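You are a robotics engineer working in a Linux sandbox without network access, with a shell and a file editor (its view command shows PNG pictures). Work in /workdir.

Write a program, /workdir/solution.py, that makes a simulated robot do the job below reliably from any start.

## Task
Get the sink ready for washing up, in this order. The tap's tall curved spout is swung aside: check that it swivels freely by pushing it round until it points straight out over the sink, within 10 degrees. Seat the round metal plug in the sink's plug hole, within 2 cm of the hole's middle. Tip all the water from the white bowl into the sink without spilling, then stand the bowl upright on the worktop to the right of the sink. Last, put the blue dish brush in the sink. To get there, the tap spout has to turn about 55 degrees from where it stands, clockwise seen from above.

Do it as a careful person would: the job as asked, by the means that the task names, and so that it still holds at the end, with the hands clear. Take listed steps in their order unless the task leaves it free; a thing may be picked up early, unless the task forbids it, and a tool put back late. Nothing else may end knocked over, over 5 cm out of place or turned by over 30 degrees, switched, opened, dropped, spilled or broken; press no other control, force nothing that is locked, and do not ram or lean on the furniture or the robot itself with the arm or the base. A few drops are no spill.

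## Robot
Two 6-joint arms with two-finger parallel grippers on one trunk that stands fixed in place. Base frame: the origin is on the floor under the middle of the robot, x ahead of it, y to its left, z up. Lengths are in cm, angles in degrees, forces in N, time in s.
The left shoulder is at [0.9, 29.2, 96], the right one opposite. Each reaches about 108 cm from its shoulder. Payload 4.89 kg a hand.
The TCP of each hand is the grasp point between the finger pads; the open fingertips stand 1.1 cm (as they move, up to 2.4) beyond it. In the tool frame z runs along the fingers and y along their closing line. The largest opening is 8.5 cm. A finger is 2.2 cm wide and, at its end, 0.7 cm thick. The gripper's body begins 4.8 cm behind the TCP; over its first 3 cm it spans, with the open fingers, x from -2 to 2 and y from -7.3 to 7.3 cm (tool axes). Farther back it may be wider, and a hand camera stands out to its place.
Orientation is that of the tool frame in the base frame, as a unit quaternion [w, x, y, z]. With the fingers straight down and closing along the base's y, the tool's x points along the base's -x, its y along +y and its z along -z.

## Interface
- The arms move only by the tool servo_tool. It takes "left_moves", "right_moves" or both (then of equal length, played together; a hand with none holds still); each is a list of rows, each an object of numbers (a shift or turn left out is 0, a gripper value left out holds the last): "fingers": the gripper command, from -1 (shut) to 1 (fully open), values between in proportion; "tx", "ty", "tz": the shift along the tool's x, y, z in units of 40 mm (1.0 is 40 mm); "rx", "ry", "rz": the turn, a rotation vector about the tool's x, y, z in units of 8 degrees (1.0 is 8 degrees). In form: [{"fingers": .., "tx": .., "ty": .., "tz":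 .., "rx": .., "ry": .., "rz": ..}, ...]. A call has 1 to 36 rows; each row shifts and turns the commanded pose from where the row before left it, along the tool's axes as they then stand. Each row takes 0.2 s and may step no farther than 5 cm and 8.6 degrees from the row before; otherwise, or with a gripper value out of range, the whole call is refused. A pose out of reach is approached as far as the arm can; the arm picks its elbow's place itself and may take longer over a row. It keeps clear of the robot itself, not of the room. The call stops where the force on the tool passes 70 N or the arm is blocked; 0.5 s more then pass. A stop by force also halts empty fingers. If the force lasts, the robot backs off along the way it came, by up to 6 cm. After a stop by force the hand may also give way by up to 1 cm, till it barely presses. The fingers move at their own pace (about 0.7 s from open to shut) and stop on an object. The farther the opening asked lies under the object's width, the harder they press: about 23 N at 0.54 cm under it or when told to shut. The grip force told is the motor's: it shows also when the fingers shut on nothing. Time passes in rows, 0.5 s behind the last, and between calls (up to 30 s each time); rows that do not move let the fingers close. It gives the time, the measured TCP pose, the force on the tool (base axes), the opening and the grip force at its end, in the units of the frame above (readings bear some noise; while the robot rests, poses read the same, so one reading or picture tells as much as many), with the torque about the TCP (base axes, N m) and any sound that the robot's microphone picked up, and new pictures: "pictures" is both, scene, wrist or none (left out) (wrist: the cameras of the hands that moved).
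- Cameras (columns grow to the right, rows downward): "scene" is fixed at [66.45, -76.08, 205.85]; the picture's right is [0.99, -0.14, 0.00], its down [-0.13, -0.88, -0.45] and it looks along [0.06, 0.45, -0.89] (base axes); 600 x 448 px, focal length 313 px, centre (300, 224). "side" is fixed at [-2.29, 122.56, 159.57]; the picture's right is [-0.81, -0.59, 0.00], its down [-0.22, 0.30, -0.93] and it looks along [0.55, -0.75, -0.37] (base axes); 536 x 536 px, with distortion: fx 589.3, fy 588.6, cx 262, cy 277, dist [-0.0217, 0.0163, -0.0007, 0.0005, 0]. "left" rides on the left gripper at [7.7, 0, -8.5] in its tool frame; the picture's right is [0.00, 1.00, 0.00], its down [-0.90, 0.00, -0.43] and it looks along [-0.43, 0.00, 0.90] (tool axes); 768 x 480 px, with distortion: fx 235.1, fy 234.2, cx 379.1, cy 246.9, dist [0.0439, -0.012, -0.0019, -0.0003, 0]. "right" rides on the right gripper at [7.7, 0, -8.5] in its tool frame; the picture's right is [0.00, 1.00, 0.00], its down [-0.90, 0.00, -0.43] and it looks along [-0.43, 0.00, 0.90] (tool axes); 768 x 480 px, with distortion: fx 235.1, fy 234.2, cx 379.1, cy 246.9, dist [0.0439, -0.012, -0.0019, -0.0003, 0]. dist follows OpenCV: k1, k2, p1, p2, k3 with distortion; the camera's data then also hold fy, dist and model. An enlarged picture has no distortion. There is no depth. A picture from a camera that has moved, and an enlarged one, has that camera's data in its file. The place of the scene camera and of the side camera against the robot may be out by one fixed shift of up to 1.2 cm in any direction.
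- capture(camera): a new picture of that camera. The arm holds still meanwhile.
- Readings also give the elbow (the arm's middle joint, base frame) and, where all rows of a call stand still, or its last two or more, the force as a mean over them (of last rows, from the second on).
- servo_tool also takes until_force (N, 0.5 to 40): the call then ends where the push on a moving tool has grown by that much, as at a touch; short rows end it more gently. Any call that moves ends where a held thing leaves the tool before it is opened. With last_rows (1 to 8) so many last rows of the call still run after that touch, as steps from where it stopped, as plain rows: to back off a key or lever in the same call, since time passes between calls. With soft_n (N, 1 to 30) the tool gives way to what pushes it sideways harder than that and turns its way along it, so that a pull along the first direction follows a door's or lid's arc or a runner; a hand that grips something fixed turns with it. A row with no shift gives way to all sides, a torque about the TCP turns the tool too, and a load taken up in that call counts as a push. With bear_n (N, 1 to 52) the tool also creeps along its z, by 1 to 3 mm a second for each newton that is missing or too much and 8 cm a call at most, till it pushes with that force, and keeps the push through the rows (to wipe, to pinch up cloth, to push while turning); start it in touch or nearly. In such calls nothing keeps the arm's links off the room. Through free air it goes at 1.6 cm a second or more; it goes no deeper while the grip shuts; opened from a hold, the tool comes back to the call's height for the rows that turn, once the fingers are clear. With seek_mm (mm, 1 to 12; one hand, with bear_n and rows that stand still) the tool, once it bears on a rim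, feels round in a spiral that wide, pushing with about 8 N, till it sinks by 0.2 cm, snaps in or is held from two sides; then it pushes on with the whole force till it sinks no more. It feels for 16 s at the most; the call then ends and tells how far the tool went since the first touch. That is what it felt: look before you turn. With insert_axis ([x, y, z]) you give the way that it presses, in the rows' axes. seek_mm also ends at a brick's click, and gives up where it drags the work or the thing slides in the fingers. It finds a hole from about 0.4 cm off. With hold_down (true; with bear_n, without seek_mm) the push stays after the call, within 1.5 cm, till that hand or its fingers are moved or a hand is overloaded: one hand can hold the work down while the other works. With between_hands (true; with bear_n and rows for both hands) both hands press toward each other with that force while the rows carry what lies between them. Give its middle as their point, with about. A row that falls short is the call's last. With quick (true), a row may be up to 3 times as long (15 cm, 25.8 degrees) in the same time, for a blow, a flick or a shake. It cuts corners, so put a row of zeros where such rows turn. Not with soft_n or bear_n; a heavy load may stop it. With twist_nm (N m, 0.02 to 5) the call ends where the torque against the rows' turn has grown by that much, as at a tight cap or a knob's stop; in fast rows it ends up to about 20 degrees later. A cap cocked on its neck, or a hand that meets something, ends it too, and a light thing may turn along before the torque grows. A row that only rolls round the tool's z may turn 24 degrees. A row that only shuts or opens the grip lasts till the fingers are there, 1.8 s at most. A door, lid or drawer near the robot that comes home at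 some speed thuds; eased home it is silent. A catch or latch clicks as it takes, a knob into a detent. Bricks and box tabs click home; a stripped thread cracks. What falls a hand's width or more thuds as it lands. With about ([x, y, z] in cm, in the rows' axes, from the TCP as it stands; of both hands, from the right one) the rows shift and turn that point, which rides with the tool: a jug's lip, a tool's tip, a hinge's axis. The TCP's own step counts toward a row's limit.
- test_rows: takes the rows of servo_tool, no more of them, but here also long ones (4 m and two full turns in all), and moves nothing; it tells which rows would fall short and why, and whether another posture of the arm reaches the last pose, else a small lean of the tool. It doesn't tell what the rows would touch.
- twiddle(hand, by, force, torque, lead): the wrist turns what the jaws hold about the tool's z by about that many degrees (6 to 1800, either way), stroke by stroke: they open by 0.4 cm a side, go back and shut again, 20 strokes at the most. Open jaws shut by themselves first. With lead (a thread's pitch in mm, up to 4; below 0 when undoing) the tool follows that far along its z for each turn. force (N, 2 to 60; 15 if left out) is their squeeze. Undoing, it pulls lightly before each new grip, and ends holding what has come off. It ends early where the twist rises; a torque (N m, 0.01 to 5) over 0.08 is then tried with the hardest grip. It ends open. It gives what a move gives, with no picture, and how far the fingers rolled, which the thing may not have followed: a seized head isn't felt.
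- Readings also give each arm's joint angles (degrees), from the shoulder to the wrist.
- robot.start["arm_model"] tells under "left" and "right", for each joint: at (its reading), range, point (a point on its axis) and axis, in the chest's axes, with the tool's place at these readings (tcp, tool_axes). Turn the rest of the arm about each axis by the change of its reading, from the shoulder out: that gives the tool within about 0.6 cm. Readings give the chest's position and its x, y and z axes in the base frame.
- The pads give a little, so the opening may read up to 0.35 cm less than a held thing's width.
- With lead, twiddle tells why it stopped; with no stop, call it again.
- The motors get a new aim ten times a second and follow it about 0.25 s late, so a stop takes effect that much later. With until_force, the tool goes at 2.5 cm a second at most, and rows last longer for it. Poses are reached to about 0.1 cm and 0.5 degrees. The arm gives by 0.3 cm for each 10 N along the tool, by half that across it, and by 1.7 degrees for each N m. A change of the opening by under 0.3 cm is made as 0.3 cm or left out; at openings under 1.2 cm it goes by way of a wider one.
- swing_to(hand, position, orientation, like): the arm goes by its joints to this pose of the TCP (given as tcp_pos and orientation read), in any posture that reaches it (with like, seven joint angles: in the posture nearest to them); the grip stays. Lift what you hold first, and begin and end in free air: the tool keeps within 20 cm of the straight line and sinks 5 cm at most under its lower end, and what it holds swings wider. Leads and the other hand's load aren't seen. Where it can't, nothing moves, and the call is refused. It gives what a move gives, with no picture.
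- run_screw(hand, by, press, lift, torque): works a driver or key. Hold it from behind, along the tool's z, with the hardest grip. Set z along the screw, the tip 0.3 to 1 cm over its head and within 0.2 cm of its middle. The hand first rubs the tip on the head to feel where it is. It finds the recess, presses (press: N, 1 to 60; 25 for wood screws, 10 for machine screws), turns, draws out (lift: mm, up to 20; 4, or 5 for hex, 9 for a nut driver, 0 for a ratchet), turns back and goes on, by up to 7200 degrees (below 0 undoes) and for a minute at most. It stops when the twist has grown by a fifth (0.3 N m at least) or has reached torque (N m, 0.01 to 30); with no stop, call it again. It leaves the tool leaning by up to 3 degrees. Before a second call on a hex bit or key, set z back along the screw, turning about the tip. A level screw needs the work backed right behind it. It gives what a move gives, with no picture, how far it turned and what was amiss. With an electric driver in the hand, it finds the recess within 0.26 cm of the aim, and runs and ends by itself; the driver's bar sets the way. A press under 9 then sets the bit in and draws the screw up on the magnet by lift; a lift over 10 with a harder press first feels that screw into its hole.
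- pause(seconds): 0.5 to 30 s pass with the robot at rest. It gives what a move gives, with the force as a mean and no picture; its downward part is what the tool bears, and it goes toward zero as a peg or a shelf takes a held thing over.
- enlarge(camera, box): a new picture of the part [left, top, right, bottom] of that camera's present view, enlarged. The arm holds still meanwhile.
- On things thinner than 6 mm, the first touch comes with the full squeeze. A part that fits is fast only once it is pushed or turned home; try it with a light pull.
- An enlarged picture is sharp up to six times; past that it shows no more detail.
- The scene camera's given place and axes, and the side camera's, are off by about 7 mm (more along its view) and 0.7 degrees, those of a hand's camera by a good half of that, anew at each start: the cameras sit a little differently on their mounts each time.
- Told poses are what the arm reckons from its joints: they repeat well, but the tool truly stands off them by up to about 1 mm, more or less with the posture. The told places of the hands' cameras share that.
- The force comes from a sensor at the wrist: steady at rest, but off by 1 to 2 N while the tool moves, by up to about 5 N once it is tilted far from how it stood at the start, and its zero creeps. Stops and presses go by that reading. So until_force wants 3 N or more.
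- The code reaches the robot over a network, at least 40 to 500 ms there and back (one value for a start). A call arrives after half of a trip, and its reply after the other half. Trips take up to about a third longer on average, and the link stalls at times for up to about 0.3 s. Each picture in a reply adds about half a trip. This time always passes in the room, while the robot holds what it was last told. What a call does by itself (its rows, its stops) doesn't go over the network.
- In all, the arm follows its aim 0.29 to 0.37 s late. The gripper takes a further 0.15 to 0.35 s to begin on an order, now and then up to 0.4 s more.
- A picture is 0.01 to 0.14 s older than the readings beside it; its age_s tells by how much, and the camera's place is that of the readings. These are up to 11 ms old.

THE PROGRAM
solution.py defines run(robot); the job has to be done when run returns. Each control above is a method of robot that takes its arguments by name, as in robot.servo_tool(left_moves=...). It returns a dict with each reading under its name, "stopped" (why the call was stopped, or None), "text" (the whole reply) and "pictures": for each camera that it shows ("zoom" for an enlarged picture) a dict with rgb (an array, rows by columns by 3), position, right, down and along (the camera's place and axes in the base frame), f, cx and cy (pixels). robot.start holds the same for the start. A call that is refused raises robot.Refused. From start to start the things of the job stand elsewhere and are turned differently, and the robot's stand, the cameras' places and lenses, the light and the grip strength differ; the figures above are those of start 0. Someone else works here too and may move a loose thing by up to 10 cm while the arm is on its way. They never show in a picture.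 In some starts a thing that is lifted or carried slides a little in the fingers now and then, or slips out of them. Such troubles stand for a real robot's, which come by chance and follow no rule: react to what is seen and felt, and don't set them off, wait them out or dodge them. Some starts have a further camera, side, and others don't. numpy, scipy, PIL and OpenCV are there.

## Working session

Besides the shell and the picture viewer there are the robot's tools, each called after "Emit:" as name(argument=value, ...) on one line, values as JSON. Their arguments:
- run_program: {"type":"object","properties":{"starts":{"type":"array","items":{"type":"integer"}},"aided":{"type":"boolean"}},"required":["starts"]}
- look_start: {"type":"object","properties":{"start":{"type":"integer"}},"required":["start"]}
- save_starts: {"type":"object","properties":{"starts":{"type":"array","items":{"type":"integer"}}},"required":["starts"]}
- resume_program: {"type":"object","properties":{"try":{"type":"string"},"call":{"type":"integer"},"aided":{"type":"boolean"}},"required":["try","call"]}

Start 0 reads:
t: 0.0
left_tcp_pos: [35.39, 15.84, 127.74]
left_orientation: [0.0, 0.001, 1.0, 0.0]
left_ft_force: [0.0, 0.0, 0.0]
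left_torque: [0.0, 0.0, 0.0]
left_finger_gap: 8.52
left_gripper_force: 0.0
left_joint angles: [21.7, -12.8, 0.0, 81.1, 68.3, 90.0, 21.7]
left_elbow: [-3.01, 44.8, 137.41]
right_tcp_pos: [37.61, -9.6, 131.63]
right_orientation: [0.0, 0.0, 1.0, 0.0]
right_ft_force: [0.0, 0.0, 0.0]
right_torque: [0.0, 0.0, 0.0]
right_finger_gap: 8.52
right_gripper_force: 0.0
right_joint angles: [28.5, -2.6, 0.0, 66.3, 63.7, 90.0, 28.5]
right_elbow: [4.01, -42.31, 138.5]
chest position: [-0.0, -0.01, 95.99]
chest axes: [[1.0, -0.0004, 0.0], [0.0004, 1.0, 0.0], [0.0, 0.0, 1.0]]
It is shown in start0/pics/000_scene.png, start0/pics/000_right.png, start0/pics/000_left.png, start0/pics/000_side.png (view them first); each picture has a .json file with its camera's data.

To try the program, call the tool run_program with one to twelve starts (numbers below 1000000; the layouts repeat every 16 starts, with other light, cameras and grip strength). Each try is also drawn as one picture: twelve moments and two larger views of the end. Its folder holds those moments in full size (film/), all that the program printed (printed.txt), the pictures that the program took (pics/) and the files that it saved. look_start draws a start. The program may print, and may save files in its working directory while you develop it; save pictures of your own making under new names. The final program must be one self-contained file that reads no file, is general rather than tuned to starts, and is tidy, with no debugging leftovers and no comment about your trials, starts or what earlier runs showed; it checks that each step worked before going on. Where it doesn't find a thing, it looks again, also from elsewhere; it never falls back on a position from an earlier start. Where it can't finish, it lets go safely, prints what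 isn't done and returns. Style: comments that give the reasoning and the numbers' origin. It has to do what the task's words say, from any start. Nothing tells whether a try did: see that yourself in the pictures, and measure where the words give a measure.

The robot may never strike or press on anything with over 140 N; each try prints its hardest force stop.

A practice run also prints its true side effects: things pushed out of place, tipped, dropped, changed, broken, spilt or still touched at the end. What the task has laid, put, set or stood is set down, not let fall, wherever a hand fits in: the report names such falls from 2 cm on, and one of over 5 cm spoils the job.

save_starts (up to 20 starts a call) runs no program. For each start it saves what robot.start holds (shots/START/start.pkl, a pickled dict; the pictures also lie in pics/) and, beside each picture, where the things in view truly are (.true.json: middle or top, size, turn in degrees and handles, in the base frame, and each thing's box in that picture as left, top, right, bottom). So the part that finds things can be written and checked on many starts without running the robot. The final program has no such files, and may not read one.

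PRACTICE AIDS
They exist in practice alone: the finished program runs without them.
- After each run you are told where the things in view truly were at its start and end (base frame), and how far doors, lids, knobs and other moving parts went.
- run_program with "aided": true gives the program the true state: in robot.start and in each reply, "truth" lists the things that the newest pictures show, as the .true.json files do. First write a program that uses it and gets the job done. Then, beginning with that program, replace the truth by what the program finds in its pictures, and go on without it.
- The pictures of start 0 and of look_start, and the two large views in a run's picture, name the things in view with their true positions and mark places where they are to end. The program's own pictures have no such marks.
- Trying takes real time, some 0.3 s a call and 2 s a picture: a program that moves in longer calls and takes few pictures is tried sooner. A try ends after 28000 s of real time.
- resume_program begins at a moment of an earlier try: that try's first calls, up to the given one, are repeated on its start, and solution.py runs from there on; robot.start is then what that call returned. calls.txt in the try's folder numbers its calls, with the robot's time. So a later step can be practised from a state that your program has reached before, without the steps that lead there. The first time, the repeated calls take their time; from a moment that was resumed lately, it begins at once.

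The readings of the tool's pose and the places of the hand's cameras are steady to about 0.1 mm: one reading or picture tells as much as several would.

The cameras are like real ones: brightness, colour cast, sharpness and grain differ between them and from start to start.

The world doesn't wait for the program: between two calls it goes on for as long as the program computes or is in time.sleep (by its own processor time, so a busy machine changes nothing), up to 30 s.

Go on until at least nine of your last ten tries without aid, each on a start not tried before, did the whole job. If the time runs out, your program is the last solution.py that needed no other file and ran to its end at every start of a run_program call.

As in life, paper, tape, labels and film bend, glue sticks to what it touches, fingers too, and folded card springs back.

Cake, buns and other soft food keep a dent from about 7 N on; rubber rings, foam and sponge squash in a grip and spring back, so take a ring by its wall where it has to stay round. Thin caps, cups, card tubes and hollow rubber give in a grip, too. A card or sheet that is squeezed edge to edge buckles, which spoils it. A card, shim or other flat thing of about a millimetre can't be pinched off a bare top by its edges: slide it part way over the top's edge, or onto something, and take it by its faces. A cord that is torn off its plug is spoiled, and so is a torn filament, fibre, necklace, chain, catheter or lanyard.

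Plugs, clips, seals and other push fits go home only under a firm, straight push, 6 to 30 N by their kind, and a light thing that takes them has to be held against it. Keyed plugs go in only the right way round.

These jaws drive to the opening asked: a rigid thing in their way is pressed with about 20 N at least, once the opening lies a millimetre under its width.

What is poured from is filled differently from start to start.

```bash
cd /workdir; ls -laR . | head -50; cat start0/pics/*.json; nproc; free -g; python3 -c "import cv2, scipy, numpy; print(cv2.__version__, scipy.__version__, numpy.__version__)"; pip list 2>/dev/null
```

```text
.:
total 16
drwxr-xr-x  4 agent agent 4096 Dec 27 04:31 .
drwxr-xr-x 22 root  root  4096 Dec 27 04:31 ..
drwxr-xr-x  2 agent agent 4096 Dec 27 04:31 pics
drwxr-xr-x  3 agent agent 4096 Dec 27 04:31 start0

./pics:
total 8
drwxr-xr-x 2 agent agent 4096 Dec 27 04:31 .
drwxr-xr-x 4 agent agent 4096 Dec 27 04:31 ..

./start0:
total 12
drwxr-xr-x 3 agent agent 4096 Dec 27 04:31 .
drwxr-xr-x 4 agent agent 4096 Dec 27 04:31 ..
drwxr-xr-x 2 agent agent 4096 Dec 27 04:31 pics

./start0/pics:
total 1672
drwxr-xr-x 2 agent agent   4096 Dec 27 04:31 .
drwxr-xr-x 3 agent agent   4096 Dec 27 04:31 ..
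-rw-r--r-- 1 agent agent    272 Jan  1  1970 000_left.json
-rw-r--r-- 1 agent agent 491049 Jan  1  1970 000_left.png
-rw-r--r-- 1 agent agent    268 Jan  1  1970 000_right.json
-rw-r--r-- 1 agent agent 453946 Jan  1  1970 000_right.png
-rw-r--r-- 1 agent agent    197 Jan  1  1970 000_scene.json
-rw-r--r-- 1 agent agent 346991 Jan  1  1970 000_scene.png
-rw-r--r-- 1 agent agent    275 Jan  1  1970 000_side.json
-rw-r--r-- 1 agent agent 389266 Jan  1  1970 000_side.png
{"position": [27.76, 15.97, 136.22], "right": [0.0009, 1.0, 0.0011], "down": [0.9023, -0.0013, 0.4311], "along": [0.4311, 0.0006, -0.9023], "f": 235.1, "cx": 379.1, "cy": 246.9, "fy": 234.2, "dist": [0.0439, -0.012, -0.0019, -0.0003, 0], "model": "radial", "age_s": 0.024}{"position": [29.91, -9.52, 140.06], "right": [-0.0005, 1.0, 0.001], "down": [0.9022, 0.0, 0.4313], "along": [0.4313, 0.0011, -0.9022], "f": 235.1, "cx": 379.1, "cy": 246.9, "fy": 234.2, "dist": [0.0439, -0.012, -0.0019, -0.0003, 0], "model": "radial", "age_s": 0.047}{"position": [66.45, -76.08, 205.85], "right": [0.9898, -0.1424, 0.0], "down": [-0.1268, -0.8816, -0.4546], "along": [0.0647, 0.4499, -0.8907], "f": 313.2, "cx": 300.0, "cy": 224.0, "age_s": 0.053}{"position": [-2.29, 122.56, 159.57], "right": [-0.8061, -0.5918, 0.0], "down": [-0.219, 0.2983, -0.929], "along": [0.5498, -0.7488, -0.3701], "f": 589.3, "cx": 262.0, "cy": 277.0, "fy": 588.6, "dist": [-0.0217, 0.0163, -0.0007, 0.0005, 0], "model": "radial", "age_s": 0.086}2
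               total        used        free      shared  buff/cache   available
Mem:               3           0           3           0           0           3
Swap:              0           0           0
4.12.0 1.16.1 2.3.5
```

View /workdir/start0/pics/000_scene.png

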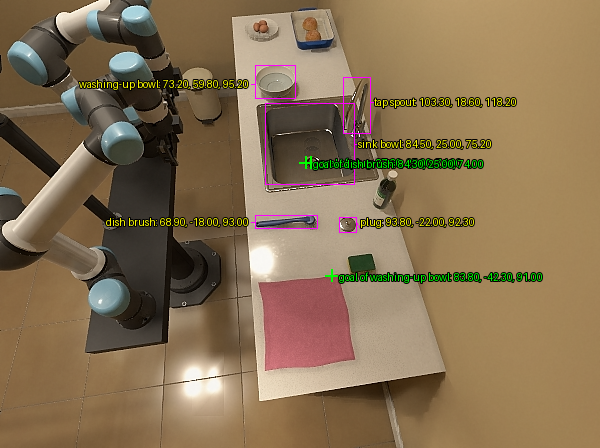

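View /workdir/start0/pics/000_right.png

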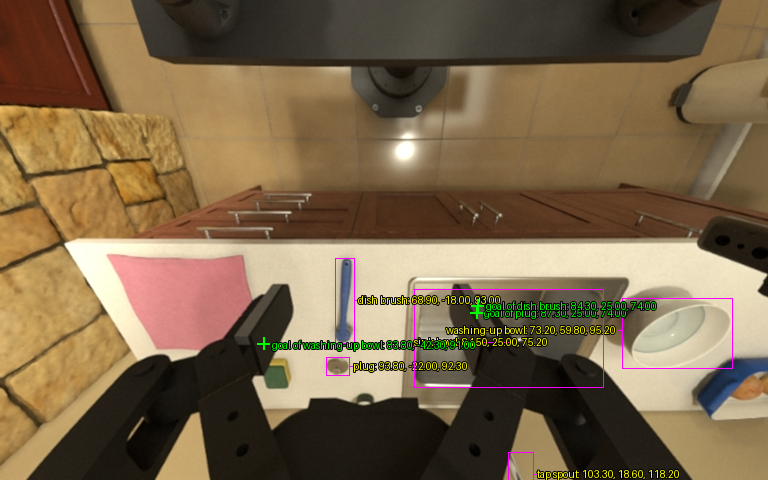

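View /workdir/start0/pics/000_left.png

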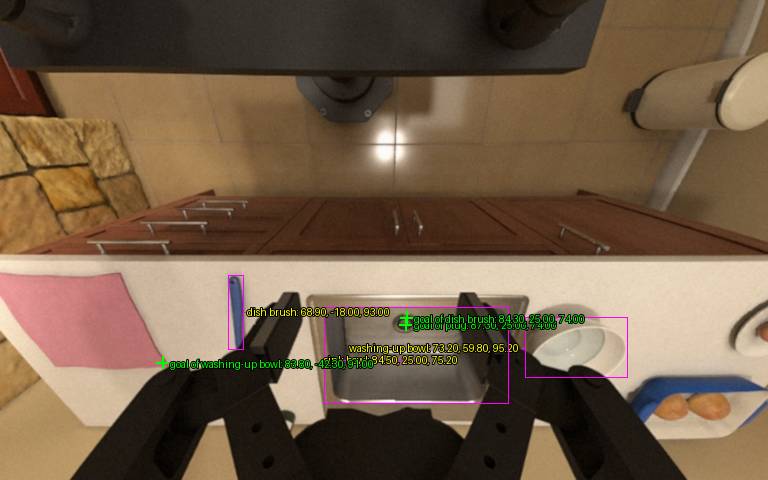

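View /workdir/start0/pics/000_side.png

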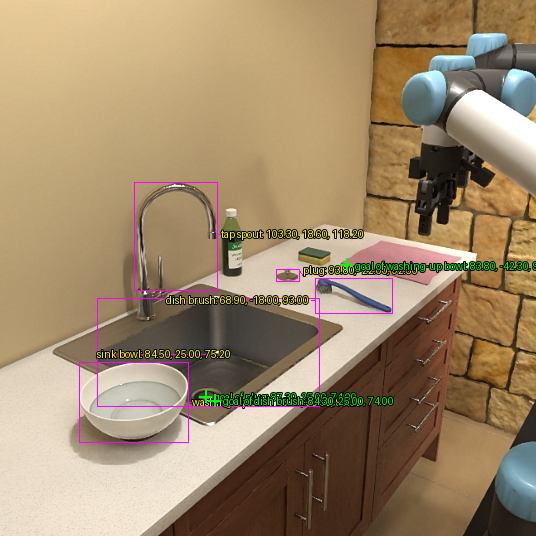

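Emit:
save_starts(starts=[0,1,2,3,4,5,6,7,8,9,10,11,12,13,14,15])

```text
shots/0: start.pkl, pics/000_scene.true.json, pics/000_right.true.json, pics/000_left.true.json, pics/000_side.true.json
shots/1: start.pkl, pics/000_scene.true.json, pics/000_right.true.json, pics/000_left.true.json, pics/000_side.true.json
shots/2: start.pkl, pics/000_scene.true.json, pics/000_right.true.json, pics/000_left.true.json, pics/000_side.true.json
shots/3: start.pkl, pics/000_scene.true.json, pics/000_right.true.json, pics/000_left.true.json, pics/000_side.true.json
shots/4: start.pkl, pics/000_scene.true.json, pics/000_right.true.json, pics/000_left.true.json, pics/000_side.true.json
shots/5: start.pkl, pics/000_scene.true.json, pics/000_right.true.json, pics/000_left.true.json, pics/000_side.true.json
shots/6: start.pkl, pics/000_scene.true.json, pics/000_right.true.json, pics/000_left.true.json, pics/000_side.true.json
shots/7: start.pkl, pics/000_scene.true.json, pics/000_right.true.json, pics/000_left.true.json, pics/000_side.true.json
shots/8: start.pkl, pics/000_scene.true.json, pics/000_right.true.json, pics/000_left.true.json, pics/000_side.true.json
shots/9: start.pkl, pics/000_scene.true.json, pics/000_right.true.json, pics/000_left.true.json, pics/000_side.true.json
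shots/10: start.pkl, pics/000_scene.true.json, pics/000_right.true.json, pics/000_left.true.json, pics/000_side.true.json
shots/11: start.pkl, pics/000_scene.true.json, pics/000_right.true.json, pics/000_left.true.json, pics/000_side.true.json
shots/12: start.pkl, pics/000_scene.true.json, pics/000_right.true.json, pics/000_left.true.json, pics/000_side.true.json
shots/13: start.pkl, pics/000_scene.true.json, pics/000_right.true.json, pics/000_left.true.json, pics/000_side.true.json
shots/14: start.pkl, pics/000_scene.true.json, pics/000_right.true.json, pics/000_left.true.json, pics/000_side.true.json
shots/15: start.pkl, pics/000_scene.true.json, pics/000_right.true.json, pics/000_left.true.json, pics/000_side.true.json
```

```bash
cd /workdir; ls shots/0 shots/0/pics; cat shots/0/pics/000_scene.true.json; echo; python3 -c "
import pickle
d=pickle.load(open('shots/0/start.pkl','rb'))
for k,v in d.items():
    if k=='pictures':
        for c,p in v.items(): print(c,{a:(b if a!='rgb' else b.shape) for a,b in p.items()})
    else: print(k,':',v)
"
```

```text
shots/0:
pics
start.pkl

shots/0/pics:
000_left.json
000_left.png
000_left.true.json
000_right.json
000_right.png
000_right.true.json
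000_scene.json
000_scene.png
000_scene.true.json
000_side.json
000_side.png
000_side.true.json
{"time_s": 0.0, "things": [{"name": "tap spout", "centre": [103.3, 18.6, 118.2], "handles": [[96.9, 9.4, 114.6]], "moves": "turns", "axis": [0.0, 0.0, 1.0], "pivot": [107.8, 25.0, 100.2], "now": 55.0, "shut_open": [0.0, 60.0], "box": [343, 77, 370, 133]}, {"name": "plug", "centre": [93.8, -22.0, 92.3], "size": [6.8, 6.8, 2.7], "yaw": 167.0, "tilt": 0, "foot_top_z": [91.0, 93.7], "handles": [[93.8, -22.0, 93.2]], "box": [339, 217, 356, 232]}, {"name": "kitchen sink plug hole", "top": [87.3, 25.0, 74.0], "size": [2.4, 2.4], "yaw": -90.0}, {"name": "washing-up bowl", "centre": [73.2, 59.8, 95.2], "size": [20.0, 19.7, 8.5], "yaw": 173.0, "tilt": 0, "foot_top_z": [91.0, 99.5], "box": [255, 65, 295, 98]}, {"name": "sink bowl", "centre": [84.5, 25.0, 75.2], "size": [46.8, 38.1, 31.6], "yaw": -90.0, "tilt": 0, "foot_top_z": [59.4, 91.0], "box": [265, 103, 354, 184]}, {"name": "right worktop", "top": [83.8, -42.3, 91.0], "size": [74.7, 59.6], "yaw": -90.0}, {"name": "dish brush", "centre": [68.9, -18.0, 93.0], "size": [25.0, 5.0, 3.9], "yaw": -5.0, "tilt": 0, "foot_top_z": [91.0, 94.9], "handles": [[62.4, -17.5, 92.3]], "box": [255, 215, 317, 228]}, {"name": "sink bowl inside", "top": [84.3, 25.0, 74.0], "size": [43.6, 34.6], "yaw": -90.0}]}
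stopped : None
text : t: 0.0
left_tcp_pos: [35.39, 15.84, 127.74]
left_orientation: [0.0, 0.001, 1.0, 0.0]
left_ft_force: [0.0, 0.0, 0.0]
left_torque: [0.0, 0.0, 0.0]
left_finger_gap: 8.52
left_gripper_force: 0.0
left_joint angles: [21.7, -12.8, 0.0, 81.1, 68.3, 90.0, 21.7]
left_elbow: [-3.01, 44.8, 137.41]
right_tcp_pos: [37.61, -9.6, 131.63]
right_orientation: [0.0, 0.0, 1.0, 0.0]
right_ft_force: [0.0, 0.0, 0.0]
right_torque: [0.0, 0.0, 0.0]
right_finger_gap: 8.52
right_gripper_force: 0.0
right_joint angles: [28.5, -2.6, 0.0, 66.3, 63.7, 90.0, 28.5]
right_elbow: [4.01, -42.31, 138.5]
chest position: [-0.0, -0.01, 95.99]
chest axes: [[1.0, -0.0004, 0.0], [0.0004, 1.0, 0.0], [0.0, 0.0, 1.0]]
t : 0.0
left_tcp_pos : [35.39, 15.84, 127.74]
left_orientation : [0.0, 0.001, 1.0, 0.0]
left_ft_force : [0.0, 0.0, 0.0]
left_torque : [0.0, 0.0, 0.0]
left_finger_gap : 8.52
left_gripper_force : 0.0
left_joint angles : [21.7, -12.8, 0.0, 81.1, 68.3, 90.0, 21.7]
left_elbow : [-3.01, 44.8, 137.41]
right_tcp_pos : [37.61, -9.6, 131.63]
right_orientation : [0.0, 0.0, 1.0, 0.0]
right_ft_force : [0.0, 0.0, 0.0]
right_torque : [0.0, 0.0, 0.0]
right_finger_gap : 8.52
right_gripper_force : 0.0
right_joint angles : [28.5, -2.6, 0.0, 66.3, 63.7, 90.0, 28.5]
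right_elbow : [4.01, -42.31, 138.5]
chest position : [-0.0, -0.01, 95.99]
chest axes : [[1.0, -0.0004, 0.0], [0.0004, 1.0, 0.0], [0.0, 0.0, 1.0]]
scene {'position': array([ 66.45, -76.08, 205.85]), 'right': array([ 0.9898, -0.1424,  0.    ]), 'down': array([-0.1268, -0.8816, -0.4546]), 'along': array([ 0.0647,  0.4499, -0.8907]), 'f': 313.2, 'cx': 300.0, 'cy': 224.0, 'age_s': 0.053, 'rgb': (448, 600, 3)}
right {'position': array([ 29.91,  -9.52, 140.06]), 'right': array([-5.e-04,  1.e+00,  1.e-03]), 'down': array([0.9022, 0.    , 0.4313]), 'along': array([ 0.4313,  0.0011, -0.9022]), 'f': 235.1, 'cx': 379.1, 'cy': 246.9, 'fy': 234.2, 'dist': array([ 0.0439, -0.012 , -0.0019, -0.0003,  0.    ]), 'model': 'radial', 'age_s': 0.047, 'rgb': (480, 768, 3)}
left {'position': array([ 27.76,  15.97, 136.22]), 'right': array([9.0e-04, 1.0e+00, 1.1e-03]), 'down': array([ 0.9023, -0.0013,  0.4311]), 'along': array([ 4.311e-01,  6.000e-04, -9.023e-01]), 'f': 235.1, 'cx': 379.1, 'cy': 246.9, 'fy': 234.2, 'dist': array([ 0.0439, -0.012 , -0.0019, -0.0003,  0.    ]), 'model': 'radial', 'age_s': 0.024, 'rgb': (480, 768, 3)}
side {'position': array([ -2.29, 122.56, 159.57]), 'right': array([-0.8061, -0.5918,  0.    ]), 'down': array([-0.219 ,  0.2983, -0.929 ]), 'along': array([ 0.5498, -0.7488, -0.3701]), 'f': 589.3, 'cx': 262.0, 'cy': 277.0, 'fy': 588.6, 'dist': array([-0.0217,  0.0163, -0.0007,  0.0005,  0.    ]), 'model': 'radial', 'age_s': 0.086, 'rgb': (536, 536, 3)}
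arm_model : {'left': {'at': [21.72, -12.83, 0.0, 81.11, 68.27, 90.01, 21.65], 'range': [[-170.0, 170.0], [-95.0, 112.0], [0.0, 0.0], [2.0, 164.0], [-66.0, 273.0], [-170.0, 170.0], [-175.0, 175.0]], 'point': [[6.0, 42.0, 0.0], [0.89, 29.18, 0.0], [0.89, 29.18, 0.0], [-3.02, 44.84, 41.44], [30.81, 31.37, 55.95], [26.11, 19.57, 55.95], [35.4, 15.87, 45.94]], 'axis': [[0.0, 0.0, -1.0], [0.37, 0.929, 0.0], [0.0, 0.0, 0.0], [0.37, 0.929, 0.0], [-0.37, -0.929, 0.0], [0.929, -0.37, -0.0002], [0.0001, -0.0003, 1.0]], 'slides': [False, False, False, False, False, False, False], 'tcp': [35.4, 15.87, 31.74], 'tool_axes': [[-1.0, 0.0011, 0.0001], [0.0011, 1.0, 0.0003], [-0.0001, 0.0003, -1.0]]}, 'right': {'at': [28.51, -2.59, 0.0, 66.29, 63.72, 90.01, 28.5], 'range': [[-170.0, 170.0], [-95.0, 112.0], [0.0, 0.0], [2.0, 164.0], [-66.0, 273.0], [-170.0, 170.0], [-175.0, 175.0]], 'point': [[6.0, -42.0, 0.0], [-0.59, -29.87, 0.0], [-0.59, -29.87, 0.0], [3.98, -42.3, 42.46], [34.86, -25.53, 59.82], [28.8, -14.37, 59.82], [37.59, -9.6, 49.82]], 'axis': [[0.0, 0.0, 1.0], [-0.4772, 0.8788, 0.0], [0.0, 0.0, 0.0], [-0.4772, 0.8788, 0.0], [0.4772, -0.8788, 0.0], [-0.8788, -0.4772, -0.0002], [0.0002, 0.0, -1.0]], 'slides': [False, False, False, False, False, False, False], 'tcp': [37.6, -9.6, 35.62], 'tool_axes': [[-1.0, -0.0002, -0.0002], [-0.0002, 1.0, 0.0], [0.0002, 0.0, -1.0]]}}
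```

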